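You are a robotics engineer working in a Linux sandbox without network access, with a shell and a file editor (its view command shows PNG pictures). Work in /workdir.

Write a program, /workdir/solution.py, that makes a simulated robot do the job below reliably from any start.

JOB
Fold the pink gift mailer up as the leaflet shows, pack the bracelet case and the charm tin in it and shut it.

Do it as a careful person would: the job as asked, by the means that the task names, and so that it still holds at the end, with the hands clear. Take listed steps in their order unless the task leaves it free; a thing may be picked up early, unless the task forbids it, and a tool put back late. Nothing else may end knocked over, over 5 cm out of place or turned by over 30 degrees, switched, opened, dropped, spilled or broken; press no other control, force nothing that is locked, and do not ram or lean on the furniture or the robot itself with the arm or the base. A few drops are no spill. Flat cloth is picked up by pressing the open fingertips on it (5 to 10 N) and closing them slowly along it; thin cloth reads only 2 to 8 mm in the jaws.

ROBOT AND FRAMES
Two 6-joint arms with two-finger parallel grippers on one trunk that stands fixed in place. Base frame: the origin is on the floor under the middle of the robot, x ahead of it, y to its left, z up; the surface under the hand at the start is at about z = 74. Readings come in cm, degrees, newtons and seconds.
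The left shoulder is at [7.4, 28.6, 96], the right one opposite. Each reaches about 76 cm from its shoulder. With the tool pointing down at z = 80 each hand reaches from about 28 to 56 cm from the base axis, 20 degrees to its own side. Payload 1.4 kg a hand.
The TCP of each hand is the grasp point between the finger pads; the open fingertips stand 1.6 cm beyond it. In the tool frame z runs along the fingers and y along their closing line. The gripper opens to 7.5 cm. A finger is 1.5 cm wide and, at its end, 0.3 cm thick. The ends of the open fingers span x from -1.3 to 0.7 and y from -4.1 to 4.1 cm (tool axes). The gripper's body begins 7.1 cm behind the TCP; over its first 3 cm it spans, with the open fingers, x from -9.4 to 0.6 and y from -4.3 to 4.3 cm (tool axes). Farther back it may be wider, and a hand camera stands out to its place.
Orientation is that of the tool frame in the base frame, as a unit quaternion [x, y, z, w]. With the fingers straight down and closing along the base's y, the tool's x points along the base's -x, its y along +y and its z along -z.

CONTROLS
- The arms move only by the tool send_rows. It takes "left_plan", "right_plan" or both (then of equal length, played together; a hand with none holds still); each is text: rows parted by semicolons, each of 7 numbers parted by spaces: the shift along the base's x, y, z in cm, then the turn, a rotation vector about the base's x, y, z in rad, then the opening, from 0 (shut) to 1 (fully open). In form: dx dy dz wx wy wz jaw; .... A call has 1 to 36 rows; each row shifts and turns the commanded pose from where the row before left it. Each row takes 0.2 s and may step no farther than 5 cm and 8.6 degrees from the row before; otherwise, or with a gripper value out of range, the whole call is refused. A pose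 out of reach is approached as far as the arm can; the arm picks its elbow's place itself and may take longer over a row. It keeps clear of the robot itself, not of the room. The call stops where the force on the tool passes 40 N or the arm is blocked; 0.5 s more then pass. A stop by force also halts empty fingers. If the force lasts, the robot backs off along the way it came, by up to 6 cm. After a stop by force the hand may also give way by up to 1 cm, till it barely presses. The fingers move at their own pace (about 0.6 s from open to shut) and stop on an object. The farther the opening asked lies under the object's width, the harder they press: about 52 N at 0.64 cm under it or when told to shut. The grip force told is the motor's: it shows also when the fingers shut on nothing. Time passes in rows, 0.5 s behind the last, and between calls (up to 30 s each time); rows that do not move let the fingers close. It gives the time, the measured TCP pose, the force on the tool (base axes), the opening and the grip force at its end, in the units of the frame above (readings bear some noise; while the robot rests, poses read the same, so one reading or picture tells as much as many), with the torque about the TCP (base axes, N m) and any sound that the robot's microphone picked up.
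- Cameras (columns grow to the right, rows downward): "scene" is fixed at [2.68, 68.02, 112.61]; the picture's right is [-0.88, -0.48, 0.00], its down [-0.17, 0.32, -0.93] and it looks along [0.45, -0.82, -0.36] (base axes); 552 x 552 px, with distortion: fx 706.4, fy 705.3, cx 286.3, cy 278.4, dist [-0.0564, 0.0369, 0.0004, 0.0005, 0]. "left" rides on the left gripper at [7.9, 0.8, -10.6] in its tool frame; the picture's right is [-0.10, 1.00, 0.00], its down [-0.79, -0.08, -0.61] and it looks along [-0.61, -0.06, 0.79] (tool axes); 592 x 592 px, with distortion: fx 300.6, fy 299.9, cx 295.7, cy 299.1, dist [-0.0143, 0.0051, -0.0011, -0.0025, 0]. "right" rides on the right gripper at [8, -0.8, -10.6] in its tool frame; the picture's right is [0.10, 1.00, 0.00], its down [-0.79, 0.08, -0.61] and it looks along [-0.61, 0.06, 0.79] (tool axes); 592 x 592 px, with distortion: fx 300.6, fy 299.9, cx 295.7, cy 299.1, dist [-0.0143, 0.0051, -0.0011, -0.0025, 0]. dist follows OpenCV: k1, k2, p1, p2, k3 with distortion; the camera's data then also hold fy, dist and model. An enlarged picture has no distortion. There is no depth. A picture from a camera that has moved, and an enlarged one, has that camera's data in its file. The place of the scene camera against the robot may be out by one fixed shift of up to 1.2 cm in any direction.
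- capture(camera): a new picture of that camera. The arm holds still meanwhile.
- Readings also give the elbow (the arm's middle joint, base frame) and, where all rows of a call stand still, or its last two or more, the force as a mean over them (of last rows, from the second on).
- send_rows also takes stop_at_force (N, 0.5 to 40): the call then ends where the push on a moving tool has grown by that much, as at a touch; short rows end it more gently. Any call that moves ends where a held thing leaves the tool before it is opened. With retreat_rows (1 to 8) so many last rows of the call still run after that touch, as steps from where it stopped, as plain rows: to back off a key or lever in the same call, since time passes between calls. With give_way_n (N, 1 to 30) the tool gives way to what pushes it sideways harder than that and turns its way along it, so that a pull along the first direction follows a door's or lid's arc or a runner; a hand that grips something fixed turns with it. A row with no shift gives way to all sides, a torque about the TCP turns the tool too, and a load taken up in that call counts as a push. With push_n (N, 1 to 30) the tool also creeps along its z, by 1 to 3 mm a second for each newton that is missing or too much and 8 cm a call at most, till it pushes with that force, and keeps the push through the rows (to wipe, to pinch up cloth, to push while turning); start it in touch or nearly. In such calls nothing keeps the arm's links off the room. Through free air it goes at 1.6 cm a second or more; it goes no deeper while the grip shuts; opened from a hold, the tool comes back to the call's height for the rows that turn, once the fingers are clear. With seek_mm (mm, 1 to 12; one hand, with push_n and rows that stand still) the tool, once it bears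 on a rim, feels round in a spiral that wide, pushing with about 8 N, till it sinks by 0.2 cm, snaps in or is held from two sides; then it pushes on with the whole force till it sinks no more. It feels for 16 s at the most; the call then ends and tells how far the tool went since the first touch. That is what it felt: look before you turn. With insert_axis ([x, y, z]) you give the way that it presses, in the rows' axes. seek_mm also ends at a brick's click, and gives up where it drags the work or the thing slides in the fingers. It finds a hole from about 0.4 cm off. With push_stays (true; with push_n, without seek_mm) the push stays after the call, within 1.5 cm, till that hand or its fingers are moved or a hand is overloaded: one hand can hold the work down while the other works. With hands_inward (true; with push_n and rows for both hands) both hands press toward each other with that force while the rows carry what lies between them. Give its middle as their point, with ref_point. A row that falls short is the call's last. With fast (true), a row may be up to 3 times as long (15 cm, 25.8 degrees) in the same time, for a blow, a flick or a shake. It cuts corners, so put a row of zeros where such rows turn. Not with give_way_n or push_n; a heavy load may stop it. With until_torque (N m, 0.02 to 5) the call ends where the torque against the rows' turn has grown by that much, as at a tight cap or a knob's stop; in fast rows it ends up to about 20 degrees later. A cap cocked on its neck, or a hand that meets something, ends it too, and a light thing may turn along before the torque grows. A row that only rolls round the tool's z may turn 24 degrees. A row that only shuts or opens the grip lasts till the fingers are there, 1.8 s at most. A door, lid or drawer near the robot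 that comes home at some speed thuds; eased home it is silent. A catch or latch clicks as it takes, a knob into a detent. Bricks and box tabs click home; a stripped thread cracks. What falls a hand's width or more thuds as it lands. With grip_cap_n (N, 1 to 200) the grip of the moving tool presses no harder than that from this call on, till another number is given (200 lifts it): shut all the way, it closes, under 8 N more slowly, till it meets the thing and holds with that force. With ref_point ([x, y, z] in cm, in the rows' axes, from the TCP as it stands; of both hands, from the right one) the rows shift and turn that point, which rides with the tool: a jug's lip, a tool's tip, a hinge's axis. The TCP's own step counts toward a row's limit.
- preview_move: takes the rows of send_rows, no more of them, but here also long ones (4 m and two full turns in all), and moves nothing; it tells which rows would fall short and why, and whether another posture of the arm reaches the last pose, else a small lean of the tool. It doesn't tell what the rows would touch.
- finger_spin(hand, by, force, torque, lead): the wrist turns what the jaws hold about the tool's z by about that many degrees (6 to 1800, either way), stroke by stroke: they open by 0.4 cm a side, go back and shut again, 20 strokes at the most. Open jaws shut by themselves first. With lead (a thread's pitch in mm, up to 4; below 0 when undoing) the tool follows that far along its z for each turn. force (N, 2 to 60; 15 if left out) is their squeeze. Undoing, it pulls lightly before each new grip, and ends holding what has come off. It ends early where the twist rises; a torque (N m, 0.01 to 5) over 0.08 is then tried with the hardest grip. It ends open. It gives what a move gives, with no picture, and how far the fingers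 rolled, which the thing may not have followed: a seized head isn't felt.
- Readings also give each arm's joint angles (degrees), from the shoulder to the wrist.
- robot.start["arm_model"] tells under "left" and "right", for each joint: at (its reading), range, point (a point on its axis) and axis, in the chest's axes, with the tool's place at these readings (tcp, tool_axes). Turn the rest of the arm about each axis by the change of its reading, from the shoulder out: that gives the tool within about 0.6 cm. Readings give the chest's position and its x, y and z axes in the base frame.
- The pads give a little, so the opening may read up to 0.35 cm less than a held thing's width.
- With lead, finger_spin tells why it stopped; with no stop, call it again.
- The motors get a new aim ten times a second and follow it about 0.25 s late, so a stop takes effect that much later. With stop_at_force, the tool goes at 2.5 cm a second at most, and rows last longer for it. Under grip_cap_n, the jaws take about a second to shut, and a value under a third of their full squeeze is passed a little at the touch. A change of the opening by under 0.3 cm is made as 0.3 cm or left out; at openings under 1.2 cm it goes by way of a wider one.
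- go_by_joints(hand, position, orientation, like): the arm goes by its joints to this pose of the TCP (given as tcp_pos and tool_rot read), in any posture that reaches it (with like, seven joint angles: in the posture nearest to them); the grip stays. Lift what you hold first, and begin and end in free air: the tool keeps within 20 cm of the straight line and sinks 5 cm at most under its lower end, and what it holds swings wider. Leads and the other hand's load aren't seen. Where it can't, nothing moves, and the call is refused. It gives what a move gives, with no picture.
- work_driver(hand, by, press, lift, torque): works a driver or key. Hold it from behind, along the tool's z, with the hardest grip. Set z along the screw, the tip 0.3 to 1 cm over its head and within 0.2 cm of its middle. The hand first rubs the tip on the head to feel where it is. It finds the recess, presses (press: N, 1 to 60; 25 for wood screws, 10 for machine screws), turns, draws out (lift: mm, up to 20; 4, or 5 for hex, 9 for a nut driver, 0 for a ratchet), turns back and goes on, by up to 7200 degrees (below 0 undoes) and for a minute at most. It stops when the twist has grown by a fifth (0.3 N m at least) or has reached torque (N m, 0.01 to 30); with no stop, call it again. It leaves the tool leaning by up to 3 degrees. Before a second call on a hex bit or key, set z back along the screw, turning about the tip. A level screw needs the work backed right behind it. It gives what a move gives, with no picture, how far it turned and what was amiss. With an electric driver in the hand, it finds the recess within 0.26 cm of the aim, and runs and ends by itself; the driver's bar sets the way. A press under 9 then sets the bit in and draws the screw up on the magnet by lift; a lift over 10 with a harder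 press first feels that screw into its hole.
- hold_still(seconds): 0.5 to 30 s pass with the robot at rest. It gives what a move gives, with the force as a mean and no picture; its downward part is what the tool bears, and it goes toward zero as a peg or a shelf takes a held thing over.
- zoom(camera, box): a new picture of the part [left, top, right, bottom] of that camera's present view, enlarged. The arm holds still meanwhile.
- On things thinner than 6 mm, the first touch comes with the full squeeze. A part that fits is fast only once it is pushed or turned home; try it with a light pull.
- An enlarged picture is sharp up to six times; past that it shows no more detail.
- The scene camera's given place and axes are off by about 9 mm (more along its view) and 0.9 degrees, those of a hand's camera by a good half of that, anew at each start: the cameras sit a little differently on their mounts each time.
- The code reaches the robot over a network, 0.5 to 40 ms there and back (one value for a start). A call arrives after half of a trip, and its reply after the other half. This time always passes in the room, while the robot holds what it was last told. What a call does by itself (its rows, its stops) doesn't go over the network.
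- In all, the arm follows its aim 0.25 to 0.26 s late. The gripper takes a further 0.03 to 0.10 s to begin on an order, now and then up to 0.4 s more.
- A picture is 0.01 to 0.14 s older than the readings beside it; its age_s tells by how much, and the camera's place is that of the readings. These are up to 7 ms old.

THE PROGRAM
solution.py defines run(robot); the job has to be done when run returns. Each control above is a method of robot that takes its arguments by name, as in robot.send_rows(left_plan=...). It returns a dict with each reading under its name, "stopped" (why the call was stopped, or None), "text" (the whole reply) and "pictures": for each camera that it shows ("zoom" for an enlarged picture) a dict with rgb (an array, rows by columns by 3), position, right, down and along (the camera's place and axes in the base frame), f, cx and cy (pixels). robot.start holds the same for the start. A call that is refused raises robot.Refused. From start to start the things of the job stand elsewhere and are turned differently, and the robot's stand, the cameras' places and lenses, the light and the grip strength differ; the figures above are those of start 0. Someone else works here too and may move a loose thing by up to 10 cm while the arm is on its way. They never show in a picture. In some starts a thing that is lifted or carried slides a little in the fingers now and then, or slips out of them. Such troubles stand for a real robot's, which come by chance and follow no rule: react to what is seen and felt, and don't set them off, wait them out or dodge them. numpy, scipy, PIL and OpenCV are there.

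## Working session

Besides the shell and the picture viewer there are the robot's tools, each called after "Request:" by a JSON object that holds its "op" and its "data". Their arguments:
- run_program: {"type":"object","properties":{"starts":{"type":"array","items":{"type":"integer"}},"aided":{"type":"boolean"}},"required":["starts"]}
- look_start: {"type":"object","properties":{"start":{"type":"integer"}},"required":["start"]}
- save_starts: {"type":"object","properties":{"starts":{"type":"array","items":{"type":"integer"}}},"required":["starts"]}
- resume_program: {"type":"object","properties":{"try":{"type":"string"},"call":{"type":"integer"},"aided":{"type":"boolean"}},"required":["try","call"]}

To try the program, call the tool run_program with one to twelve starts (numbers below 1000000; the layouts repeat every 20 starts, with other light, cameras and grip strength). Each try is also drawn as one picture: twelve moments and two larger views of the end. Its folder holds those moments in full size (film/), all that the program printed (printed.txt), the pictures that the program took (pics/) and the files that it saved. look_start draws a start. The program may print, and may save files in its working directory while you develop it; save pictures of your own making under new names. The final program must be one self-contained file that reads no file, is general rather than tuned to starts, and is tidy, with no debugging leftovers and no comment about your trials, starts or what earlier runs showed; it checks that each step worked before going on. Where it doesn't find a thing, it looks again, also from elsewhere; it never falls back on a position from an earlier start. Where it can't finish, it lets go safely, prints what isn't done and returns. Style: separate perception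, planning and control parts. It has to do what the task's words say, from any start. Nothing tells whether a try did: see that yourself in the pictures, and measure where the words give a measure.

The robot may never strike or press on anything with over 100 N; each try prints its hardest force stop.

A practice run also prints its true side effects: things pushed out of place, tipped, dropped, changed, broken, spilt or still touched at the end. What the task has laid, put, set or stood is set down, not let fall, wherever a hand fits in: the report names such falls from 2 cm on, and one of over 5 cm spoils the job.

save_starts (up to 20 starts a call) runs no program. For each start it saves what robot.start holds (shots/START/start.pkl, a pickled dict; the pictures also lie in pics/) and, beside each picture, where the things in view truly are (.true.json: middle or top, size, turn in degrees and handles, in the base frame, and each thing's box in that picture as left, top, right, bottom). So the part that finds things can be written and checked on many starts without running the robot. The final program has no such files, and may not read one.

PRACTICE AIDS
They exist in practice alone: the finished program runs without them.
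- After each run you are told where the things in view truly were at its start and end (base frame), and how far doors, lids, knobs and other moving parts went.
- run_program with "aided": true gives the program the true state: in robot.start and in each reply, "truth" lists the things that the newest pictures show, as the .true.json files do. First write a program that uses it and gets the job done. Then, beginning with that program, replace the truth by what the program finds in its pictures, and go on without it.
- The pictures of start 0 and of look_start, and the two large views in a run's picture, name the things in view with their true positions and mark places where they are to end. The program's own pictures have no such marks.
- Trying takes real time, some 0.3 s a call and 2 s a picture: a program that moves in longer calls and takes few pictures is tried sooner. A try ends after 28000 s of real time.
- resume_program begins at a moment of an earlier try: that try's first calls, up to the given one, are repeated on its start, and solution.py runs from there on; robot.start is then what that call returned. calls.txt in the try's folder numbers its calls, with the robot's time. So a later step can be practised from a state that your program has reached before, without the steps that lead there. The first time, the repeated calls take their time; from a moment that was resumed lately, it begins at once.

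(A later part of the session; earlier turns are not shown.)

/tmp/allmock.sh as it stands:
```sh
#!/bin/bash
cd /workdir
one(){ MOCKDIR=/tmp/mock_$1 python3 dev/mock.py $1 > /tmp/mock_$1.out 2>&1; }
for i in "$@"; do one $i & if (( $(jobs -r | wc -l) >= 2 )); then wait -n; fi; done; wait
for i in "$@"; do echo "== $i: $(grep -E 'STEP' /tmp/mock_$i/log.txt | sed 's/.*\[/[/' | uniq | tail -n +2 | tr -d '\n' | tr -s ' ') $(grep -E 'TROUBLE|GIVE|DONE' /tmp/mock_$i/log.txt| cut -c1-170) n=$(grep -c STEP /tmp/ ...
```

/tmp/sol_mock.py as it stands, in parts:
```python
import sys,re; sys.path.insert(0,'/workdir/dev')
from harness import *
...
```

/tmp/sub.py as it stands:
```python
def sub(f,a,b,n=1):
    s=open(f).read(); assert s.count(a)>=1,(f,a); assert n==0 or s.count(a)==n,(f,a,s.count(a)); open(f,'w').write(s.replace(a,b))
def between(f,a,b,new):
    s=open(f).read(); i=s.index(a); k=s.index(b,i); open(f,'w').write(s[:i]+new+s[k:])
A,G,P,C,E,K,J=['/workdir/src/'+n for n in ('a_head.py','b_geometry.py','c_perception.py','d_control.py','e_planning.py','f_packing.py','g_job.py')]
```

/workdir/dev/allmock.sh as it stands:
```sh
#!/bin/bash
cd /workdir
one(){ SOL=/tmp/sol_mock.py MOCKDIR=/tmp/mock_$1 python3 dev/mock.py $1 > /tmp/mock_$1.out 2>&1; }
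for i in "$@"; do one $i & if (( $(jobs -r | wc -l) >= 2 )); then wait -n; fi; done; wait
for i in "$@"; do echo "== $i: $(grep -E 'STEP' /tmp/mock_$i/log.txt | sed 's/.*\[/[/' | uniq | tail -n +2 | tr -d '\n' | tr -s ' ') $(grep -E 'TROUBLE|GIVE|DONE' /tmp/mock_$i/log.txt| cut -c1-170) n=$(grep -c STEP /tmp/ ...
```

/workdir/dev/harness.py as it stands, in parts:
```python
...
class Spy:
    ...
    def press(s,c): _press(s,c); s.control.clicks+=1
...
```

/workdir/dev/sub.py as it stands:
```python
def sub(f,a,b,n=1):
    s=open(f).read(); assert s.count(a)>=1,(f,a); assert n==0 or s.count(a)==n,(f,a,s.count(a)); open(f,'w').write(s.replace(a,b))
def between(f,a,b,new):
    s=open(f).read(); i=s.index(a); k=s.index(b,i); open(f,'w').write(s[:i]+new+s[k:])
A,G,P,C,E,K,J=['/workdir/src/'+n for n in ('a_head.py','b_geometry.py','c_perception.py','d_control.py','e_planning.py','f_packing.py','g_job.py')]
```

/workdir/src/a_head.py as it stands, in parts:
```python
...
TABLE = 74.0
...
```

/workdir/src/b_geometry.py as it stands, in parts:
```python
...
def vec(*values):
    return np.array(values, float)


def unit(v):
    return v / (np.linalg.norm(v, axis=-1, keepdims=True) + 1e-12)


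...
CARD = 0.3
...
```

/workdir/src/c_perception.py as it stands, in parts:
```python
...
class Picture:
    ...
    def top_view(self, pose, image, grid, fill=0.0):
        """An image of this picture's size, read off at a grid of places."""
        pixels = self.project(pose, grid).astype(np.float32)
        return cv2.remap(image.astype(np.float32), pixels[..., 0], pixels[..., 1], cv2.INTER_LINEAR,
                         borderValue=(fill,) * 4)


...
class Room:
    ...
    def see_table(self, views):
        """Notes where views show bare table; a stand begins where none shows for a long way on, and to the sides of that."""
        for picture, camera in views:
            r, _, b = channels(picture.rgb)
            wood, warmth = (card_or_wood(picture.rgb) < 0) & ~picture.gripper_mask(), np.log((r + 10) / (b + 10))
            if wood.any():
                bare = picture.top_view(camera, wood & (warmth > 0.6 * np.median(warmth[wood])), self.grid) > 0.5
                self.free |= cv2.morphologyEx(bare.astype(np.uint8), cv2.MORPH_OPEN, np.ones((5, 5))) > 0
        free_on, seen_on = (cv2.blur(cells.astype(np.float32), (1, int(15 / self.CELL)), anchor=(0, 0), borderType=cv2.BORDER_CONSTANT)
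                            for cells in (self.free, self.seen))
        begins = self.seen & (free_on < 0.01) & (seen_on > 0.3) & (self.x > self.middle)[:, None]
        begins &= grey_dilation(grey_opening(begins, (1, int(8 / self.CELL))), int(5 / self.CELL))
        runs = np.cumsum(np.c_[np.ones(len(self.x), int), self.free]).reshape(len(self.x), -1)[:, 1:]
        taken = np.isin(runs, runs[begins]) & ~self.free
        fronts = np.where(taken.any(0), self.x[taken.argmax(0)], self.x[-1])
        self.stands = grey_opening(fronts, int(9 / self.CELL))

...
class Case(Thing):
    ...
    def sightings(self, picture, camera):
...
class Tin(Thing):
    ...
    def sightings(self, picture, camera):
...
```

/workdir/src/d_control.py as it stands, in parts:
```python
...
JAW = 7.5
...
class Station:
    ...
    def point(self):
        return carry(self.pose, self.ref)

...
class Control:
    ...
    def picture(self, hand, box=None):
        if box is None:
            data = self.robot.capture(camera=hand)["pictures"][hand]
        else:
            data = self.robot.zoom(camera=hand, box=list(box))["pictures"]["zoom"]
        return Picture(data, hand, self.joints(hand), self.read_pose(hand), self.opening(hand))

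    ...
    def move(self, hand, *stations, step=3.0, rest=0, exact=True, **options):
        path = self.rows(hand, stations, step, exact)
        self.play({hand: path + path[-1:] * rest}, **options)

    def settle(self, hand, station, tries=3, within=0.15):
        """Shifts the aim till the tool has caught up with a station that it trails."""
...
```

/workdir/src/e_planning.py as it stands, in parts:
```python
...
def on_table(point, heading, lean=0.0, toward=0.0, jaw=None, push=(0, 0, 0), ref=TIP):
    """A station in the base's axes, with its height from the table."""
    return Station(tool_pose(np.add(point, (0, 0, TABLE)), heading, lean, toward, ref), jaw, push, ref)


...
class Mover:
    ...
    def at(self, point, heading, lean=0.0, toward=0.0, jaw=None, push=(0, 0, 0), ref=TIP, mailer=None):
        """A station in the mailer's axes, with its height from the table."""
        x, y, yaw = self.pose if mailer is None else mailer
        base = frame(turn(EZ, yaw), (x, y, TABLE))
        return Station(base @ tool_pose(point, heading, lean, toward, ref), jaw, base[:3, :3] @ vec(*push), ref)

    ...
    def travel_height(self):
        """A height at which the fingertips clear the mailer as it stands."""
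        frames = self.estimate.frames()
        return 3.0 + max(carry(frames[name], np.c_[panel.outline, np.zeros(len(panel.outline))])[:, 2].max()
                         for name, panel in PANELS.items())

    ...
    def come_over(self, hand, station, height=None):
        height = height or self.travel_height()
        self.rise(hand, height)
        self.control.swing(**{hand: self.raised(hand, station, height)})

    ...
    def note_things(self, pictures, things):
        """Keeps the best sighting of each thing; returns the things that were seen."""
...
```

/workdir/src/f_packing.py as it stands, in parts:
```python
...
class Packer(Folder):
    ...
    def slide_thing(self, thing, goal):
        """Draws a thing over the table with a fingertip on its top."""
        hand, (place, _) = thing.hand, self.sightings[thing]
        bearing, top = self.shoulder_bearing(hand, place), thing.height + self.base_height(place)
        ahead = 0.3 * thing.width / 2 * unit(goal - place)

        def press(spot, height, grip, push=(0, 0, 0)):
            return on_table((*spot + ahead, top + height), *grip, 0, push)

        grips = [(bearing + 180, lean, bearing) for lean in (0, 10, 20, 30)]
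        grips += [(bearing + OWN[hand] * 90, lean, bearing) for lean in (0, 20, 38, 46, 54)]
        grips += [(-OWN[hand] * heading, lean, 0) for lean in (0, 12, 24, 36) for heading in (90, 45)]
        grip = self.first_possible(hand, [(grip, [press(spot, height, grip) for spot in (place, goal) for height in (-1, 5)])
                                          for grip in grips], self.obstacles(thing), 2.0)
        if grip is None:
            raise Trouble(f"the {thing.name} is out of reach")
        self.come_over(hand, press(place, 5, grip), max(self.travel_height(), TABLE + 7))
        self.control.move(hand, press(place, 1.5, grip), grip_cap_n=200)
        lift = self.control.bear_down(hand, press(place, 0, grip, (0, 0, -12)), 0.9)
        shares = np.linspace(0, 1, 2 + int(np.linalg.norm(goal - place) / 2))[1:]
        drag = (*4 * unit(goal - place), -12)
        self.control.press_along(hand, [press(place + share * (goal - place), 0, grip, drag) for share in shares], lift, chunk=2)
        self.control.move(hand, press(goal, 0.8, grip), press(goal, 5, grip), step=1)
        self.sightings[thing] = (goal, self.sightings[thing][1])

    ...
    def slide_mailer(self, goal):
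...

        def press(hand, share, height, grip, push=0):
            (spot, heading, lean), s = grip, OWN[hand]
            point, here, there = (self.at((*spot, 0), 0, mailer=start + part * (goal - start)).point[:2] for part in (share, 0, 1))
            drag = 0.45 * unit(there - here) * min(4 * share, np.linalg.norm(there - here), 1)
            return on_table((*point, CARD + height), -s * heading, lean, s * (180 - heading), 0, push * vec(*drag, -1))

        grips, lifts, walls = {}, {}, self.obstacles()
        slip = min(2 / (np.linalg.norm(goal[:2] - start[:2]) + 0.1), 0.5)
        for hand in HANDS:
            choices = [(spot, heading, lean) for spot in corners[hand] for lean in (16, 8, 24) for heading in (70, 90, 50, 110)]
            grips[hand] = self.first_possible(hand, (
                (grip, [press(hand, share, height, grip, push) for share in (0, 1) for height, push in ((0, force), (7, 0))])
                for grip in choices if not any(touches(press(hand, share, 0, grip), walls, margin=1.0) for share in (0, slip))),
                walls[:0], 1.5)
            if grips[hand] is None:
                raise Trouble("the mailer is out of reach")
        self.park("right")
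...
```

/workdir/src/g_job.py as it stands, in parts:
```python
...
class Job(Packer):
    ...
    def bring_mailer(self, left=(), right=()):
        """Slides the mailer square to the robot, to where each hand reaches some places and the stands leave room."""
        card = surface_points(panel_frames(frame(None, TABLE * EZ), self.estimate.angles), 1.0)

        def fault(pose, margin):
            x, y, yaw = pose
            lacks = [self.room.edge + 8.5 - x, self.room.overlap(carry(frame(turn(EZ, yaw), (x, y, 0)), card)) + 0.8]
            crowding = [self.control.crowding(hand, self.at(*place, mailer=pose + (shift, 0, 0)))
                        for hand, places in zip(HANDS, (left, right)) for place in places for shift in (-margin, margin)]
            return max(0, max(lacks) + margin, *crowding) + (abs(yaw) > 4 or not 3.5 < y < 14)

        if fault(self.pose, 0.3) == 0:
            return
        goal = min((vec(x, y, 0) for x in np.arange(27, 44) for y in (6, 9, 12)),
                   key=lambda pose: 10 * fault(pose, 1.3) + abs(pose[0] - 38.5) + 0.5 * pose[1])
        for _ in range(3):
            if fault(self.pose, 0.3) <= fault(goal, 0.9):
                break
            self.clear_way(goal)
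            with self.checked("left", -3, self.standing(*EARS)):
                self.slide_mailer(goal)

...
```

```bash
cd /workdir; cp -r src dev/src_ctx11; cat > /tmp/e.py <<'EOF'
import sys; sys.path.insert(0,'/workdir/dev')
from sub import *
sub(P,"""                bare = picture.top_view(camera, wood & (warmth > 0.6 * np.median(warmth[wood])), self.grid) > 0.5
""","""                wood &= (warmth > 0.6 * np.median(warmth[wood])) & (r > 0.6 * np.median(r[wood]))
                bare = picture.top_view(camera, wood, self.grid) > 0.5
""")
sub(K,"""            point, here, there = (self.at((*spot, 0), 0, mailer=start + part * (goal - start)).point[:2] for part in (share, 0, 1))
            drag = 0.45 * unit(there - here) * min(4 * share, np.linalg.norm(there - here), 1)
            return on_table((*point, CARD + height), -s * heading, lean, s * (180 - heading), 0, push * vec(*drag, -1))
""","""            point, here, there = (self.at((*spot, 0), 0, mailer=start + part * (goal - start)).point[:2] for part in (share, 0, 1))
            way = unit(there - here) * min(4 * share, np.linalg.norm(there - here), 1)
            creep = 0.12 * (point - here) + 0.5 * way
            return on_table((*point + creep, CARD + height), -s * heading, lean, s * (180 - heading), 0, push * vec(*0.45 * way, -1))
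""")
sub(K,"""        slip = min(2 / (np.linalg.norm(goal[:2] - start[:2]) + 0.1), 0.5)
""","""        slip = min(1.5 / (np.linalg.norm(goal[:2] - start[:2]) + 0.1), 0.5)
""")
sub(K,"""        def press(spot, height, grip, push=(0, 0, 0)):
            return on_table((*spot + ahead, top + height), *grip, 0, push)
""","""        def press(spot, height, grip, push=(0, 0, 0), jaw=0):
            return on_table((*spot + ahead, top + height), *grip, jaw, push)
""")
sub(K,"""        self.come_over(hand, press(place, 5, grip), max(self.travel_height(), TABLE + 7))
        self.control.move(hand, press(place, 1.5, grip), grip_cap_n=200)
""","""        self.come_over(hand, press(place, 5, grip, jaw=JAW), max(self.travel_height(), TABLE + 7))
        self.control.move(hand, press(place, 5, grip, jaw=JAW), grip_cap_n=200)
        self.note_things([self.control.picture(hand)], [thing])
        if np.linalg.norm(self.sightings[thing][0] - place) > 4:
            return
        place = self.sightings[thing][0]
        self.control.move(hand, press(place, 5, grip), rest=2)
        self.control.move(hand, press(place, 1.5, grip))
        self.control.settle(hand, press(place, 1.5, grip), tries=1, within=0.4)
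""")
sub(J,"""            if fault(self.pose, 0.3) <= fault(goal, 0.9):
""","""            if fault(self.pose, 0.3) <= fault(goal, 0.9) or (np.abs(self.pose - goal) < (0.6, 1.5, 2)).all():
""")
EOF
python3 /tmp/e.py; cat /tmp/sol_mock.py; NL=4 dev/allmock.sh 0 2 3 5 6 7 8 9 10 15 16 18
```

```text
import sys,re; sys.path.insert(0,'/workdir/dev')
from harness import *
def run(robot): drive(begin(robot),tries=5,troubles=4)
== 0: [ 41.2 -7.4 -25. ][35. 6. 0.][40. 6. 0.][37. 6. 0.][39. 6. 0.] DONE #660 t=950 n=16
== 2: [33.1 -1. 25. ][30. 6. 0.][40. 6. 0.][38. 6. 0.][32. 6. 0.][38. 6. 0.][32. 6. 0.][39. 6. 0.] DONE #738 t=1054 n=16
== 3: [31.2 3.2 10. ][29. 6. 0.][40. 6. 0.][37. 6. 0.][31. 6. 0.][37. 6. 0.][31. 6. 0.][39. 6. 0.] DONE #728 t=1052 n=17
== 5: [ 36.6 1.1 -22. ][32. 6. 0.][40. 6. 0.][34. 6. 0.][38. 6. 0.][34. 6. 0.][39. 6. 0.] DONE #711 t=1020 n=16
== 6: [41.1 7.3 11. ][36. 6. 0.][40. 6. 0.][38. 6. 0.] DONE #632 t=905 n=16
== 7: [35.2 -0.4 -1. ][33. 6. 0.][40. 6. 0.][35. 6. 0.][38. 6. 0.][35. 6. 0.][39. 6. 0.] DONE #724 t=1034 n=16
== 8: [ 40.2 -0.7 -15. ][35. 6. 0.][40. 6. 0.][37. 6. 0.][39. 6. 0.] DONE #640 t=930 n=16
== 9: [38.3 -3. 18. ][33. 6. 0.][40. 6. 0.][35. 6. 0.][38. 6. 0.][35. 6. 0.][39. 6. 0.] DONE #724 t=1036 n=16
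== 10: [32.3 10.9 -7. ][30. 6. 0.][40. 6. 0.][38. 6. 0.][32. 6. 0.][38. 6. 0.][32. 6. 0.][39. 6. 0.] DONE #737 t=1054 n=16
== 15: [ 42.7 2.5 -11. ][37. 6. 0.][40. 6. 0.] DONE #591 t=854 n=16
== 16: [39.7 8.4 7. ][33. 6. 0.][40. 6. 0.][35. 6. 0.][38. 6. 0.][35. 6. 0.][39. 6. 0.] DONE #690 t=999 n=16
== 18: [40.1 6.6 21. ][37. 6. 0.][40. 6. 0.] DONE #594 t=859 n=16
```

Request:
{"op": "run_program", "data": {"starts": [27,0,2,5,6,8], "aided": true}}

```text
start 27: the program ran to its end; ended at 1752 s after 979 calls; force stops 0; side effects: none; picture: runs/065_start27/film.png
truly, at the start (base frame, cm): pink gift mailer middle [35.2, -0.4, 74.1], turned 179.0 degrees; bracelet case middle [34.2, -41.2, 74.9], turned -102.0 degrees; pink gift mailer inside top [35.2, -0.6, 74.3], turned 179.0 degrees; charm tin middle [48.4, 16.8, 74.8], turned 94.0 degrees; pink gift mailer right lid wing middle [24.4, -21.1, 74.1], turned to 0.0 degrees (shut 90.0, open 0.0); pink gift mailer lid middle [34.8, -20.9, 74.1], turned to 0.0 degrees (shut 90.0, open 0.0); pink gift mailer back wall middle [35.0, -10.9, 74.1], turned to -0.0 degrees (shut 90.0, open 0.0); pink gift mailer right back ear middle [23.5, -10.4, 74.1], turned to 0.0 degrees (shut 90.0, open 0.0); pink gift mailer lid flap middle [34.6, -30.5, 74.1], turned to 0.0 degrees (shut 90.0, open 0.0); pink gift mailer left lid wing middle [45.2, -21.5, 74.1], turned to 0.0 degrees (shut 90.0, open 0.0); pink gift mailer right side middle [23.7, -0.2, 74.1], turned to -0.0 degrees (shut 90.0, open 0.0); pink gift mailer left back ear middle [46.5, -10.9, 74.1], turned to 0.0 degrees (shut 90.0, open 0.0); pink gift mailer left side middle [46.7, -0.7, 74.1], turned to -0.0 degrees (shut 90.0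, open 0.0); pink gift mailer inner wall middle [35.6, 16.4, 74.1], turned to -0.0 degrees (shut 90.0, open 0.0); pink gift mailer right front ear middle [23.9, 10.1, 74.1], turned to -0.0 degrees (shut 90.0, open 0.0); pink gift mailer front wall middle [35.4, 10.1, 74.1], turned to -0.0 degrees (shut 90.0, open 0.0)
truly, at the end (base frame, cm): pink gift mailer middle [40.3, 6.8, 74.1], turned 179.0 degrees; pink gift mailer inside top [40.2, 6.7, 74.3], turned 179.0 degrees; charm tin middle [36.7, 6.7, 75.1], turned 40.0 degrees; pink gift mailer wall top middle [40.4, 14.2, 79.9], turned to 75.0 degrees (shut 90.0, open 0.0); pink gift mailer front wall middle [40.4, 14.5, 77.0], turned to 89.7 degrees (shut 90.0, open 0.0); pink gift mailer lid flap middle [40.3, 13.3, 78.6], turned to 91.7 degrees (shut 90.0, open 0.0); pink gift mailer inner wall middle [40.3, 13.8, 77.2], turned to 104.0 degrees (shut 90.0, open 0.0); pink gift mailer left front ear middle [46.1, 14.1, 77.1], turned to 89.6 degrees (shut 90.0, open 0.0); pink gift mailer right lid wing middle [32.2, 6.7, 78.3], turned to 94.3 degrees (shut 90.0, open 0.0); pink gift mailer right side middle [31.5, 6.9, 77.0], turned to 88.7 degrees (shut 90.0, open 0.0); pink gift mailer lid middle [40.2, 6.1, 80.4], turned to 87.3 degrees (shut 90.0, open 0.0); folding leaflet middle [65.1, 34.0, 87.3], turned 90.0 degrees; pink gift mailer left lid wing middle [48.3, 6.5, 78.3], turned to 94.1 degrees (shut 90.0, open 0.0); pink gift mailer left side middle [49.0, 6.7, 77.0], turned to 88.7 degrees (shut 90.0, open 0.0); pink gift mailer right back ear middle [34.4, -0.3, 77.1], turned to 91.6 degrees (shut 90.0, open 0.0); pink gift mailer back wall middle [40.1, -0.9, 77.0], turned to 88.1 degrees (shut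 90.0, open 0.0)
truly, parts that move: pink gift mailer right lid wing turns from 90 (shut) to 0 (open) degrees: 0 at the start, 0 to 159 on the way, 94.3 at the end; pink gift mailer lid turns from 90 (shut) to 0 (open) degrees: 0 at the start, -0.8 to 87.3 on the way, 87.3 at the end; pink gift mailer back wall turns from 90 (shut) to 0 (open) degrees: -0 at the start, -0.9 to 90.5 on the way, 88.1 at the end; pink gift mailer right back ear turns from 90 (shut) to 0 (open) degrees: 0 at the start, -15 to 166.6 on the way, 91.6 at the end; pink gift mailer lid flap turns from 90 (shut) to 0 (open) degrees: 0 at the start, -0.1 to 115.9 on the way, 91.7 at the end; pink gift mailer left lid wing turns from 90 (shut) to 0 (open) degrees: 0 at the start, 0 to 162.2 on the way, 94.1 at the end; pink gift mailer right side turns from 90 (shut) to 0 (open) degrees: -0 at the start, -0 to 142 on the way, 88.7 at the end; pink gift mailer left back ear turns from 90 (shut) to 0 (open) degrees: 0 at the start, -7.2 to 171.9 on the way, 94.2 at the end

start 0: the program ran to its end; ended at 1595 s after 925 calls; force stops 2, the hardest at 50 N; side effects: none; picture: runs/065_start0/film.png
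truly, at the start (base frame, cm): pink gift mailer middle [41.2, -7.4, 74.1], turned 155.0 degrees; bracelet case middle [54.6, -49.3, 74.9], turned -121.0 degrees; pink gift mailer inside top [41.1, -7.6, 74.3], turned 155.0 degrees; charm tin middle [40.7, 23.3, 74.8], turned -142.0 degrees; pink gift mailer lid middle [32.5, -26.0, 74.1], turned to 0.0 degrees (shut 90.0, open 0.0); pink gift mailer left lid wing middle [41.8, -30.7, 74.1], turned to 0.0 degrees (shut 90.0, open 0.0); pink gift mailer right front ear middle [35.1, 6.7, 74.1], turned to -0.0 degrees (shut 90.0, open 0.0); pink gift mailer right side middle [30.8, -2.6, 74.1], turned to -0.0 degrees (shut 90.0, open 0.0); pink gift mailer back wall middle [36.7, -17.0, 74.1], turned to -0.0 degrees (shut 90.0, open 0.0); pink gift mailer lid flap middle [28.5, -34.7, 74.1], turned to 0.0 degrees (shut 90.0, open 0.0); pink gift mailer left back ear middle [47.3, -21.6, 74.1], turned to 0.0 degrees (shut 90.0, open 0.0); pink gift mailer right lid wing middle [23.0, -21.9, 74.1], turned to 0.0 degrees (shut 90.0, open 0.0); pink gift mailer right back ear middle [26.4, -11.9, 74.1], turned to 0.0 degrees (shut 90.0, open 0.0); pink gift mailer front wall middle [45.6, 2.1, 74.1], turned to -0.0 degrees (shut 90.0, open 0.0); pink gift mailer wall top middle [47.0, 5.0, 74.1], turned to -0.0 degrees (shut 90.0, open 0.0); pink gift mailer left side middle [51.6, -12.3, 74.1], turned to -0.0 degrees (shut 90.0, open 0.0)
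truly, at the end (base frame, cm): pink gift mailer middle [38.4, 5.9, 74.1], turned -180.0 degrees; pink gift mailer inside top [38.4, 5.7, 74.3], turned -180.0 degrees; pink gift mailer wall top middle [38.4, 13.3, 79.9], turned to 84.1 degrees (shut 90.0, open 0.0); pink gift mailer front wall middle [38.4, 13.6, 77.0], turned to 89.5 degrees (shut 90.0, open 0.0); pink gift mailer inner wall middle [38.4, 12.9, 77.1], turned to 95.2 degrees (shut 90.0, open 0.0); pink gift mailer lid flap middle [38.4, 12.4, 77.5], turned to 87.7 degrees (shut 90.0, open 0.0); pink gift mailer left front ear middle [44.1, 13.3, 77.0], turned to 89.6 degrees (shut 90.0, open 0.0); pink gift mailer right side middle [29.8, 5.9, 77.0], turned to 89.3 degrees (shut 90.0, open 0.0); pink gift mailer right lid wing middle [30.4, 5.5, 77.7], turned to 93.5 degrees (shut 90.0, open 0.0); pink gift mailer lid middle [38.4, 5.2, 79.8], turned to 92.1 degrees (shut 90.0, open 0.0); folding leaflet middle [65.4, 30.6, 87.3], turned 88.0 degrees; pink gift mailer right back ear middle [32.7, -1.5, 77.0], turned to 89.7 degrees (shut 90.0, open 0.0); pink gift mailer left lid wing middle [46.5, 5.6, 77.7], turned to 93.5 degrees (shut 90.0, open 0.0); pink gift mailer back wall middle [38.5, -1.8, 77.0], turned to 87.9 degrees (shut 90.0, open 0.0); pink gift mailer left side middle [47.1, 6.0, 77.0], turned to 89.3 degrees (shut 90.0, open 0.0); pink gift mailer left back ear middle [44.2, -1.4, 77.0], turned to 89.7 degrees (shut 90.0, open 0.0)
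truly, parts that move: pink gift mailer lid turns from 90 (shut) to 0 (open) degrees: 0 at the start, -0.7 to 92.1 on the way, 92.1 at the end; pink gift mailer left lid wing turns from 90 (shut) to 0 (open) degrees: 0 at the start, 0 to 162.4 on the way, 93.5 at the end; pink gift mailer right front ear turns from 90 (shut) to 0 (open) degrees: -0 at the start, -5.9 to 162.8 on the way, 89.6 at the end; pink gift mailer right side turns from 90 (shut) to 0 (open) degrees: -0 at the start, -0 to 137.5 on the way, 89.3 at the end; pink gift mailer back wall turns from 90 (shut) to 0 (open) degrees: -0 at the start, -1.9 to 90.5 on the way, 87.9 at the end; pink gift mailer lid flap turns from 90 (shut) to 0 (open) degrees: 0 at the start, 0 to 113 on the way, 87.7 at the end; pink gift mailer left back ear turns from 90 (shut) to 0 (open) degrees: 0 at the start, -8.3 to 169.5 on the way, 89.7 at the end; pink gift mailer right lid wing turns from 90 (shut) to 0 (open) degrees: 0 at the start, 0 to 158 on the way, 93.5 at the end
Could not pack the bracelet case: a move was cut short: right hand out of reach, approached as far as the arm can.
Could not find the mailer again: a move was cut short: stopped in row 6 (right hand): the force on the tool passed its limit at 47 N (the readings are from after the stop); the commanded pose is now the measured one.

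start 2: the program ran to its end; ended at 1575 s after 925 calls; force stops 0; side effects: none; picture: runs/065_start2/film.png
truly, at the start (base frame, cm): pink gift mailer middle [33.1, -1.0, 74.1], turned -155.0 degrees; bracelet case middle [47.1, -41.9, 74.9], turned -172.0 degrees; pink gift mailer inside top [33.2, -1.2, 74.3], turned -155.0 degrees; charm tin middle [32.8, 29.1, 74.8], turned -162.0 degrees; pink gift mailer front wall middle [28.7, 8.5, 74.1], turned to 0.0 degrees (shut 90.0, open 0.0); pink gift mailer wall top middle [27.3, 11.4, 74.2], turned to -0.0 degrees (shut 90.0, open 0.0); pink gift mailer inner wall middle [26.0, 14.2, 74.2], turned to -0.0 degrees (shut 90.0, open 0.0); pink gift mailer left front ear middle [39.2, 13.1, 74.2], turned to -0.0 degrees (shut 90.0, open 0.0); pink gift mailer left side middle [43.6, 3.9, 74.1], turned to -0.0 degrees (shut 90.0, open 0.0); pink gift mailer right front ear middle [18.4, 3.3, 74.1], turned to -0.0 degrees (shut 90.0, open 0.0); pink gift mailer right back ear middle [27.1, -15.2, 74.1], turned to 0.0 degrees (shut 90.0, open 0.0); pink gift mailer right side middle [22.7, -5.9, 74.1], turned to 0.0 degrees (shut 90.0, open 0.0); pink gift mailer back wall middle [37.6, -10.6, 74.1], turned to 0.0 degrees (shut 90.0, open 0.0); pink gift mailer right lid wing middle [32.6, -24.3, 74.2], turned to 0.0 degrees (shut 90.0, open 0.0); pink gift mailer lid middle [41.9, -19.6, 74.2], turned to 0.0 degrees (shut 90.0, open 0.0); pink gift mailer left back ear middle [47.9, -5.4, 74.1], turned to 0.0 degrees (shut 90.0, open 0.0)
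truly, at the end (base frame, cm): pink gift mailer middle [39.9, 7.5, 74.1], turned -177.0 degrees; pink gift mailer wall top middle [39.5, 14.8, 79.9], turned to 74.7 degrees (shut 90.0, open 0.0); pink gift mailer front wall middle [39.5, 15.1, 77.0], turned to 89.7 degrees (shut 90.0, open 0.0); pink gift mailer lid flap middle [39.5, 14.0, 78.3], turned to 90.3 degrees (shut 90.0, open 0.0); pink gift mailer inner wall middle [39.5, 14.4, 77.2], turned to 104.3 degrees (shut 90.0, open 0.0); pink gift mailer right lid wing middle [32.0, 6.8, 78.1], turned to 97.5 degrees (shut 90.0, open 0.0); pink gift mailer right side middle [31.2, 7.0, 77.0], turned to 88.9 degrees (shut 90.0, open 0.0); pink gift mailer lid middle [39.9, 6.7, 80.3], turned to 89.0 degrees (shut 90.0, open 0.0); pink gift mailer left lid wing middle [48.0, 7.6, 78.1], turned to 92.7 degrees (shut 90.0, open 0.0); pink gift mailer left side middle [48.6, 7.9, 77.0], turned to 88.9 degrees (shut 90.0, open 0.0); folding leaflet middle [65.1, 29.0, 87.3], turned 90.0 degrees; mailer leaflet middle [65.1, -19.0, 87.3], turned -87.0 degrees; pink gift mailer right back ear middle [34.5, -0.1, 77.1], turned to 90.2 degrees (shut 90.0, open 0.0); pink gift mailer back wall middle [40.2, -0.3, 77.0], turned to 87.6 degrees (shut 90.0, open 0.0); pink gift mailer left back ear middle [46.0, 0.5, 77.1], turned to 90.2 degrees (shut 90.0, open 0.0)
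truly, parts that move: pink gift mailer front wall turns from 90 (shut) to 0 (open) degrees: 0 at the start, -0.2 to 90.5 on the way, 89.7 at the end; pink gift mailer wall top turns from 90 (shut) to 0 (open) degrees: -0 at the start, -0 to 79.7 on the way, 74.7 at the end; pink gift mailer inner wall turns from 90 (shut) to 0 (open) degrees: -0 at the start, -0.5 to 121.1 on the way, 104.3 at the end; pink gift mailer left front ear turns from 90 (shut) to 0 (open) degrees: -0 at the start, -7.3 to 147.7 on the way, 89.6 at the end; pink gift mailer left side turns from 90 (shut) to 0 (open) degrees: -0 at the start, -0 to 138.3 on the way, 88.9 at the end; pink gift mailer right front ear turns from 90 (shut) to 0 (open) degrees: -0 at the start, -23.6 to 166.8 on the way, 89.6 at the end; pink gift mailer right back ear turns from 90 (shut) to 0 (open) degrees: 0 at the start, -23.5 to 167.7 on the way, 90.2 at the end; pink gift mailer right side turns from 90 (shut) to 0 (open) degrees: 0 at the start, 0 to 144.8 on the way, 88.9 at the end

start 5: the program ran to its end; ended at 1433 s after 843 calls; force stops 4, the hardest at 42 N; side effects: none; picture: runs/065_start5/film.png
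truly, at the start (base frame, cm): pink gift mailer middle [36.6, 1.1, 74.1], turned 158.0 degrees; bracelet case middle [42.3, -43.4, 74.9], turned 80.0 degrees; pink gift mailer inside top [36.5, 1.0, 74.3], turned 158.0 degrees; charm tin middle [35.3, 30.6, 74.8], turned 37.0 degrees; pink gift mailer back wall middle [32.6, -8.6, 74.1], turned to -0.0 degrees (shut 90.0, open 0.0); pink gift mailer lid middle [28.9, -17.9, 74.1], turned to 0.0 degrees (shut 90.0, open 0.0); pink gift mailer right front ear middle [29.8, 15.0, 74.1], turned to -0.0 degrees (shut 90.0, open 0.0); pink gift mailer right side middle [25.9, 5.5, 74.1], turned to -0.0 degrees (shut 90.0, open 0.0); pink gift mailer front wall middle [40.6, 10.9, 74.1], turned to -0.0 degrees (shut 90.0, open 0.0); pink gift mailer wall top middle [41.8, 13.8, 74.1], turned to -0.0 degrees (shut 90.0, open 0.0); pink gift mailer left lid wing middle [38.4, -22.1, 74.1], turned to 0.0 degrees (shut 90.0, open 0.0); pink gift mailer right lid wing middle [19.1, -14.3, 74.1], turned to 0.0 degrees (shut 90.0, open 0.0); pink gift mailer left back ear middle [43.4, -12.7, 74.1], turned to 0.0 degrees (shut 90.0, open 0.0); pink gift mailer right back ear middle [22.1, -4.0, 74.1], turned to 0.0 degrees (shut 90.0, open 0.0); pink gift mailer inner wall middle [42.9, 16.8, 74.1], turned to -0.0 degrees (shut 90.0, open 0.0); pink gift mailer lid flap middle [25.3, -26.7, 74.1], turned to 0.0 degrees (shut 90.0, open 0.0)
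truly, at the end (base frame, cm): pink gift mailer middle [39.6, 1.8, 74.2], turned 174.0 degrees; bracelet case middle [42.3, -43.4, 74.9], turned 80.0 degrees; pink gift mailer inside top [39.5, 1.6, 74.3], turned 174.0 degrees; charm tin middle [35.4, 35.6, 74.8], turned 37.0 degrees; pink gift mailer right back ear middle [32.8, -4.7, 77.4], turned to 94.0 degrees (shut 90.0, open 0.0); pink gift mailer left back ear middle [45.0, -6.2, 77.4], turned to 87.9 degrees (shut 90.0, open 0.0); pink gift mailer right side middle [30.6, 2.7, 77.0], turned to 82.5 degrees (shut 90.0, open 0.0); pink gift mailer inner wall middle [40.7, 13.2, 80.1], turned to 71.2 degrees (shut 90.0, open 0.0); pink gift mailer left side middle [48.6, 0.9, 77.0], turned to 80.6 degrees (shut 90.0, open 0.0); pink gift mailer right front ear middle [34.2, 9.8, 77.4], turned to 87.4 degrees (shut 90.0, open 0.0); pink gift mailer left front ear middle [46.5, 8.3, 77.4], turned to 92.4 degrees (shut 90.0, open 0.0); pink gift mailer back wall middle [38.5, -8.7, 74.2], turned to -0.0 degrees (shut 90.0, open 0.0); pink gift mailer front wall middle [40.6, 11.8, 75.7], turned to 31.7 degrees (shut 90.0, open 0.0); pink gift mailer wall top middle [40.8, 14.4, 77.4], turned to 18.7 degrees (shut 90.0, open 0.0); pink gift mailer lid middle [37.5, -18.7, 74.1], turned to 0.0 degrees (shut 90.0, open 0.0); pink gift mailer right lid wing middle [27.2, -18.0, 74.2], turned to 0.9 degrees (shut 90.0, open 0.0)
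truly, parts that move: pink gift mailer back wall turns from 90 (shut) to 0 (open) degrees: -0 at the start, -0.9 to 2.2 on the way, -0 at the end; pink gift mailer lid turns from 90 (shut) to 0 (open) degrees: 0 at the start, -0.3 to 0.1 on the way, 0 at the end; pink gift mailer right front ear turns from 90 (shut) to 0 (open) degrees: -0 at the start, -8.5 to 162.7 on the way, 87.4 at the end; pink gift mailer right side turns from 90 (shut) to 0 (open) degrees: -0 at the start, -0 to 138.9 on the way, 82.5 at the end; pink gift mailer front wall turns from 90 (shut) to 0 (open) degrees: -0 at the start, -0.2 to 91.3 on the way, 31.7 at the end; pink gift mailer wall top turns from 90 (shut) to 0 (open) degrees: -0 at the start, -5.3 to 78.3 on the way, 18.7 at the end; pink gift mailer left lid wing turns from 90 (shut) to 0 (open) degrees: 0 at the start, 0 to 0.7 on the way, 0.6 at the end; pink gift mailer right lid wing turns from 90 (shut) to 0 (open) degrees: 0 at the start, 0 to 1.2 on the way, 0.9 at the end
Backing off: a move was cut short: stopped in row 3 (left hand): the force on the tool passed its limit at 40 N (the readings are from after the stop); the commanded pose is now the measured one.
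Backing off: a move was cut short: stopped in row 14 (left hand): the force on the tool passed its limit at 41 N (the readings are from after the stop); the commanded pose is now the measured one.
Backing off: a move was cut short: stopped in row 12 (left hand): the force on the tool passed its limit at 42 N (the readings are from after the stop); the commanded pose is now the measured one.
Backing off: a move was cut short: stopped in row 19 (left hand): the force on the tool passed its limit at 41 N (the readings are from after the stop); the commanded pose is now the measured one.
Backing off: the mailer is out of reach.

start 6: the program ran to its end; ended at 254 s after 178 calls; force stops 1, the hardest at 40 N; side effects: none; picture: runs/065_start6/film.png
truly, at the start (base frame, cm): pink gift mailer middle [41.1, 7.3, 74.1], turned -169.0 degrees; bracelet case middle [29.4, -34.8, 74.9], turned -98.0 degrees; pink gift mailer inside top [41.1, 7.1, 74.3], turned -169.0 degrees; charm tin middle [39.3, 37.0, 74.8], turned 120.0 degrees; pink gift mailer front wall middle [39.1, 17.6, 74.1], turned to -0.0 degrees (shut 90.0, open 0.0); pink gift mailer wall top middle [38.5, 20.8, 74.1], turned to -0.0 degrees (shut 90.0, open 0.0); pink gift mailer right lid wing middle [34.8, -15.1, 74.1], turned to 0.0 degrees (shut 90.0, open 0.0); pink gift mailer right back ear middle [31.7, -5.0, 74.1], turned to 0.0 degrees (shut 90.0, open 0.0); pink gift mailer inner wall middle [37.9, 23.8, 74.1], turned to -0.0 degrees (shut 90.0, open 0.0); pink gift mailer right front ear middle [27.8, 15.2, 74.1], turned to -0.0 degrees (shut 90.0, open 0.0); pink gift mailer right side middle [29.7, 5.1, 74.1], turned to -0.0 degrees (shut 90.0, open 0.0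); pink gift mailer lid middle [44.9, -12.9, 74.1], turned to 0.0 degrees (shut 90.0, open 0.0); pink gift mailer back wall middle [43.0, -3.0, 74.1], turned to -0.0 degrees (shut 90.0, open 0.0); pink gift mailer left front ear middle [50.4, 19.5, 74.1], turned to -0.0 degrees (shut 90.0, open 0.0); pink gift mailer left side middle [52.4, 9.5, 74.1], turned to -0.0 degrees (shut 90.0, open 0.0); pink gift mailer lid flap middle [46.7, -22.2, 74.1], turned to 0.0 degrees (shut 90.0, open 0.0)
truly, at the end (base frame, cm): pink gift mailer middle [33.2, 6.0, 74.2], turned 179.0 degrees; bracelet case middle [29.4, -34.8, 74.9], turned -98.0 degrees; pink gift mailer inside top [33.2, 5.9, 74.3], turned 179.0 degrees; charm tin middle [39.3, 37.0, 74.8], turned 120.0 degrees; pink gift mailer front wall middle [33.3, 16.6, 74.2], turned to -0.0 degrees (shut 90.0, open 0.0); pink gift mailer wall top middle [33.3, 19.8, 74.2], turned to -1.1 degrees (shut 90.0, open 0.0); pink gift mailer inner wall middle [33.4, 22.9, 74.3], turned to 5.0 degrees (shut 90.0, open 0.0); pink gift mailer right front ear middle [21.8, 16.4, 74.2], turned to 0.0 degrees (shut 90.0, open 0.0); pink gift mailer lid flap middle [32.9, -24.0, 74.2], turned to 0.2 degrees (shut 90.0, open 0.0); pink gift mailer left front ear middle [44.8, 16.2, 74.2], turned to 0.0 degrees (shut 90.0, open 0.0); pink gift mailer right side middle [21.7, 6.1, 74.2], turned to 0.2 degrees (shut 90.0, open 0.0); pink gift mailer left side middle [44.7, 5.9, 74.2], turned to 0.1 degrees (shut 90.0, open 0.0); pink gift mailer back wall middle [33.1, -4.5, 74.2], turned to 0.0 degrees (shut 90.0, open 0.0); pink gift mailer right back ear middle [21.6, -4.1, 74.2], turned to 0.0 degrees (shut 90.0, open 0.0); pink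 gift mailer right lid wing middle [22.6, -14.7, 74.2], turned to 0.4 degrees (shut 90.0, open 0.0); pink gift mailer lid middle [33.0, -14.5, 74.1], turned to 0.0 degrees (shut 90.0, open 0.0)
truly, parts that move: pink gift mailer front wall turns from 90 (shut) to 0 (open) degrees: -0 at the start, -0.2 to -0 on the way, -0 at the end; pink gift mailer wall top turns from 90 (shut) to 0 (open) degrees: -0 at the start, -1.1 to 14.7 on the way, -1.1 at the end; pink gift mailer right lid wing turns from 90 (shut) to 0 (open) degrees: 0 at the start, 0 to 0.4 on the way, 0.4 at the end; pink gift mailer right back ear turns from 90 (shut) to 0 (open) degrees: 0 at the start, 0 to 0 on the way, 0 at the end; pink gift mailer inner wall turns from 90 (shut) to 0 (open) degrees: -0 at the start, -0.8 to 23.1 on the way, 5 at the end; pink gift mailer right front ear turns from 90 (shut) to 0 (open) degrees: -0 at the start, -0 to -0 on the way, 0 at the end; pink gift mailer right side turns from 90 (shut) to 0 (open) degrees: -0 at the start, -0 to 0.3 on the way, 0.2 at the end; pink gift mailer lid turns from 90 (shut) to 0 (open) degrees: 0 at the start, 0 to 0 on the way, 0 at the end
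Backing off: the left hand finds nothing to press on.
Backing off: the left hand finds nothing to press on.
Backing off: the left hand finds nothing to press on.
Backing off: the left hand finds nothing to press on.

start 8: the program ran to its end; ended at 1356 s after 715 calls; force stops 0; side effects: none; picture: runs/065_start8/film.png
truly, at the start (base frame, cm): pink gift mailer middle [40.2, -0.7, 74.1], turned 165.0 degrees; bracelet case middle [47.4, -38.5, 74.9], turned -92.0 degrees; pink gift mailer inside top [40.2, -0.9, 74.3], turned 165.0 degrees; charm tin middle [50.2, 30.3, 74.8], turned 99.0 degrees; pink gift mailer right front ear middle [31.7, 12.1, 74.1], turned to -0.0 degrees (shut 90.0, open 0.0); pink gift mailer right side middle [29.1, 2.2, 74.1], turned to -0.0 degrees (shut 90.0, open 0.0); pink gift mailer right lid wing middle [24.9, -18.3, 74.1], turned to 0.0 degrees (shut 90.0, open 0.0); pink gift mailer front wall middle [42.9, 9.4, 74.1], turned to -0.0 degrees (shut 90.0, open 0.0); pink gift mailer wall top middle [43.7, 12.5, 74.1], turned to -0.0 degrees (shut 90.0, open 0.0); pink gift mailer lid middle [35.0, -20.6, 74.1], turned to 0.0 degrees (shut 90.0, open 0.0); pink gift mailer inner wall middle [44.5, 15.6, 74.1], turned to -0.0 degrees (shut 90.0, open 0.0); pink gift mailer right back ear middle [26.5, -7.7, 74.1], turned to 0.0 degrees (shut 90.0, open 0.0); pink gift mailer back wall middle [37.5, -10.9, 74.1], turned to -0.0 degrees (shut 90.0, open 0.0); pink gift mailer lid flap middle [32.6, -29.8, 74.1], turned to 0.0 degrees (shut 90.0, open 0.0); pink gift mailer left lid wing middle [44.9, -23.5, 74.1], turned to 0.0 degrees (shut 90.0, open 0.0); pink gift mailer left back ear middle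 [48.7, -13.6, 74.1], turned to 0.0 degrees (shut 90.0, open 0.0)
truly, at the end (base frame, cm): pink gift mailer middle [41.9, 7.3, 74.1], turned 179.0 degrees; pink gift mailer inside top [41.9, 7.2, 74.3], turned 179.0 degrees; pink gift mailer right front ear middle [36.2, 14.8, 77.1], turned to 89.6 degrees (shut 90.0, open 0.0); pink gift mailer wall top middle [42.0, 14.7, 79.9], turned to 74.2 degrees (shut 90.0, open 0.0); pink gift mailer front wall middle [42.0, 15.0, 77.0], turned to 89.7 degrees (shut 90.0, open 0.0); pink gift mailer lid flap middle [42.0, 13.9, 77.9], turned to 89.7 degrees (shut 90.0, open 0.0); pink gift mailer inner wall middle [42.0, 14.3, 77.2], turned to 104.8 degrees (shut 90.0, open 0.0); pink gift mailer left front ear middle [47.8, 14.6, 77.1], turned to 89.6 degrees (shut 90.0, open 0.0); pink gift mailer right lid wing middle [33.8, 7.2, 77.9], turned to 93.8 degrees (shut 90.0, open 0.0); pink gift mailer right side middle [33.2, 7.5, 77.0], turned to 89.0 degrees (shut 90.0, open 0.0); pink gift mailer lid middle [41.9, 6.7, 80.1], turned to 90.0 degrees (shut 90.0, open 0.0); pink gift mailer left lid wing middle [50.0, 6.9, 77.9], turned to 93.6 degrees (shut 90.0, open 0.0); pink gift mailer left side middle [50.6, 7.2, 77.0], turned to 89.0 degrees (shut 90.0, open 0.0); pink gift mailer right back ear middle [36.0, 0.2, 77.1], turned to 92.7 degrees (shut 90.0, open 0.0); pink gift mailer back wall middle [41.8, -0.4, 77.0], turned to 88.3 degrees (shut 90.0, open 0.0); folding leaflet middle [70.1, 29.0, 87.3], turned 90.0 degrees
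truly, parts that move: pink gift mailer right front ear turns from 90 (shut) to 0 (open) degrees: -0 at the start, -10.1 to 163.5 on the way, 89.6 at the end; pink gift mailer right side turns from 90 (shut) to 0 (open) degrees: -0 at the start, -0 to 139.6 on the way, 89 at the end; pink gift mailer right lid wing turns from 90 (shut) to 0 (open) degrees: 0 at the start, 0 to 158 on the way, 93.8 at the end; pink gift mailer front wall turns from 90 (shut) to 0 (open) degrees: -0 at the start, -0.2 to 90.7 on the way, 89.7 at the end; pink gift mailer wall top turns from 90 (shut) to 0 (open) degrees: -0 at the start, -0 to 79.8 on the way, 74.2 at the end; pink gift mailer lid turns from 90 (shut) to 0 (open) degrees: 0 at the start, -0.4 to 90 on the way, 90 at the end; pink gift mailer inner wall turns from 90 (shut) to 0 (open) degrees: -0 at the start, -0.8 to 122.3 on the way, 104.8 at the end; pink gift mailer right back ear turns from 90 (shut) to 0 (open) degrees: 0 at the start, -10.1 to 166.9 on the way, 92.7 at the end
```

```bash
cd /workdir; grep -E "STEP|LOOK|TROUBLE|STOP" runs/065_start6/log.txt | cut -c1-200; grep -n "#7[0-9] \|#8[0-9] \|#9[0-9] " runs/065_start6/log.txt | cut -c1-150 | head -40
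```

```text
STEP #0 find the blank  t=0 [40.  0.  0.]
STEP #21 lay out the blank  t=38 [41.7  7.2 10.8]
LOOK #54 left ok pose[33.9  6.  -0.8] err[ 0.6 -0.1  0.2]
STEP #80 lift the inner wall  t=125 [33.9  6.  -0.9]
  STOP 97 stopped (left hand): the force on the tool passed its limit at 40 N (the readings are from [-1.8, 0.8, 5.1] [-0.5, 0.2, 0.2]
LOOK #102 left ok pose[33.9  5.9 -0.8] err[ 0.7 -0.1  0.2] I=5(-3.1)
STEP #102 lift the inner wall  t=171 [33.9  5.9 -0.8]
TROUBLE #114 the left hand finds nothing to press on checked:149 > lift_inner:78 > lift_edge:277 > bear_down:262 > feel_down:258
LOOK #121 left ok pose[33.9  5.9 -0.8] err[ 0.7 -0.1  0.2] I=5(-3.1)
STEP #121 lift the inner wall  t=192 [33.9  5.9 -0.8]
TROUBLE #133 the left hand finds nothing to press on checked:149 > lift_inner:78 > lift_edge:277 > bear_down:262 > feel_down:258
LOOK #140 left ok pose[33.9  5.9 -0.8] err[ 0.7 -0.1  0.2] I=5(-3.2)
STEP #140 lift the inner wall  t=212 [33.9  5.9 -0.8]
TROUBLE #152 the left hand finds nothing to press on checked:149 > lift_inner:78 > lift_edge:277 > bear_down:262 > feel_down:258
LOOK #159 left ok pose[33.9  6.  -0.8] err[ 0.7 -0.   0.2] I=5(-3.4)
STEP #159 lift the inner wall  t=233 [33.9  6.  -0.8]
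TROUBLE #171 the left hand finds nothing to press on checked:149 > lift_inner:78 > lift_edge:277 > bear_down:262 > feel_down:258
LOOK #178 left ok pose[33.9  6.  -0.9] err[ 0.7 -0.   0.1] I=5(-2.9)
STEP #178 lift the inner wall  t=254 [33.9  6.  -0.9]
57:  #71 picture_from:170  l[9.6 7.1 6. ] lag[-0.4 -0.1 0. ] F[-3. 2. 0.] | 
58:  #73 picture_from:170  l[4. -2.5 7.7] lag[-0.1 0.4 -0.3] F[5. -3. -2.] | 
59:  #75 picture_from:170  l[11.2 2.9 6.1] lag[0.2 -0.3 0.1] F[-8. 4. 0.] | 
60:  #77 picture_from:170  l[-4.1 3.2 5.9] lag[-0.1 0.2 -0.1] F[5. -3. -1.] | 
61:  #79 picture_from:170  l[4.2 2.7 7.9] lag[0.2 -0.3 -0.1] F[-6. 6. 0.] | 
62:STEP #80 lift the inner wall  t=125 [33.9  6.  -0.9]
63:  #81 come_over:107  l[-0.4 13.2 3.1] lag[-0.4 0.4 -0.1] F[4. -2. -2.] | 
64:  #82 lift_edge:276  r2.0/2.5 l[-0.2 13.1 1.8] lag[-0.2 0.3 0.1] F[1. -0. 2.] | 
65:  #83 lift_edge:277  r2.0/2.4 l[-0.1 13.1 1.2] lag[-0.1 0.2 0.1] F[-1. 1. 2.] | 
66:  #84 lift_edge:277  r2.0/2.4 l[-0.1 13.1 0.9] lag[-0.1 0.3 0.1] F[-0. 1. 2.] | 
67:  #85 lift_edge:277  r2.0/2.4 l[-0. 13. 0.6] lag[-0. 0.2 0.1] F[-0. 0. 3.] | 
68:  #86 lift_edge:277  r2.0/2.4 l[-0.1 13.1 0.3] lag[-0.1 0.3 0.1] F[-3. 0. 3.] | 
69:  #87 lift_edge:277  r2.0/2.4 l[-0.1 13.1 0.2] lag[-0.1 0.2 0.3] F[-1. 2. 9.] | 
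70:  #88 lift_edge:277  r2.0/1.9 l[-0.2 13. 0.1] lag[-0.2 0.2 0.5] F[-1. 3. 17.] | 
71:  #89 lift_edge:277  r2.0/2.4 l[-0.2 13.1 0.1] lag[-0.2 0.2 -0.3] F[3. 2. 24.] | R=1
72:  #90 squeeze:270  l[-0.1 12.7 0.1] lag[-0.1 -0.1 -0.3] F[0. 2. 25.] w5.55 g0 | 
73:  #91 squeeze:270  l[-0.1 12.9 0. ] lag[-0.1 0. -0.3] F[2. -1. 25.] w5.62 g0 | 
74:  #92 squeeze:270  l[-0.1 13.1 0. ] lag[-0.1 0.3 -0.3] F[-0. 0. 26.] w6.23 g12 | 
75:  #93 squeeze:270  l[-0.2 13.1 0. ] lag[-0.2 0.3 -0.3] F[1. 0. 27.] w6.23 g13 | 
76:  #94 lift_edge:297  r8.4/8.3 l[-0.1 13.1 0.1] lag[-0.1 0.2 -0.3] F[-2. 2. 25.] w6.19 g11 | R=6 I=6
77:  #95 lift_edge:297  r19.0/18.8 l[-0.1 12.9 0. ] lag[-0.1 0.1 -0.3] F[-2. 2. 24.] w6.12 g9 | R=12 I=12
78:  #96 lift_edge:297  r29.7/29.1 l[-0.1 12.8 -0.1] lag[-0.1 -0. -0.3] F[-1. 2. 26.] w5.97 g7 | R=15 I=22
80:  #98 lift_edge:300  r10.0/16.4 l[-2.2 15.4 4.8] lag[-2.2 2.5 1.5] F[0. 0. -3.] | R=0 I=5
81:  #99 picture_from:170  l[0.2 9.5 5.3] lag[0.2 3.5 2.3] F[0. 0. -3.] | 
```

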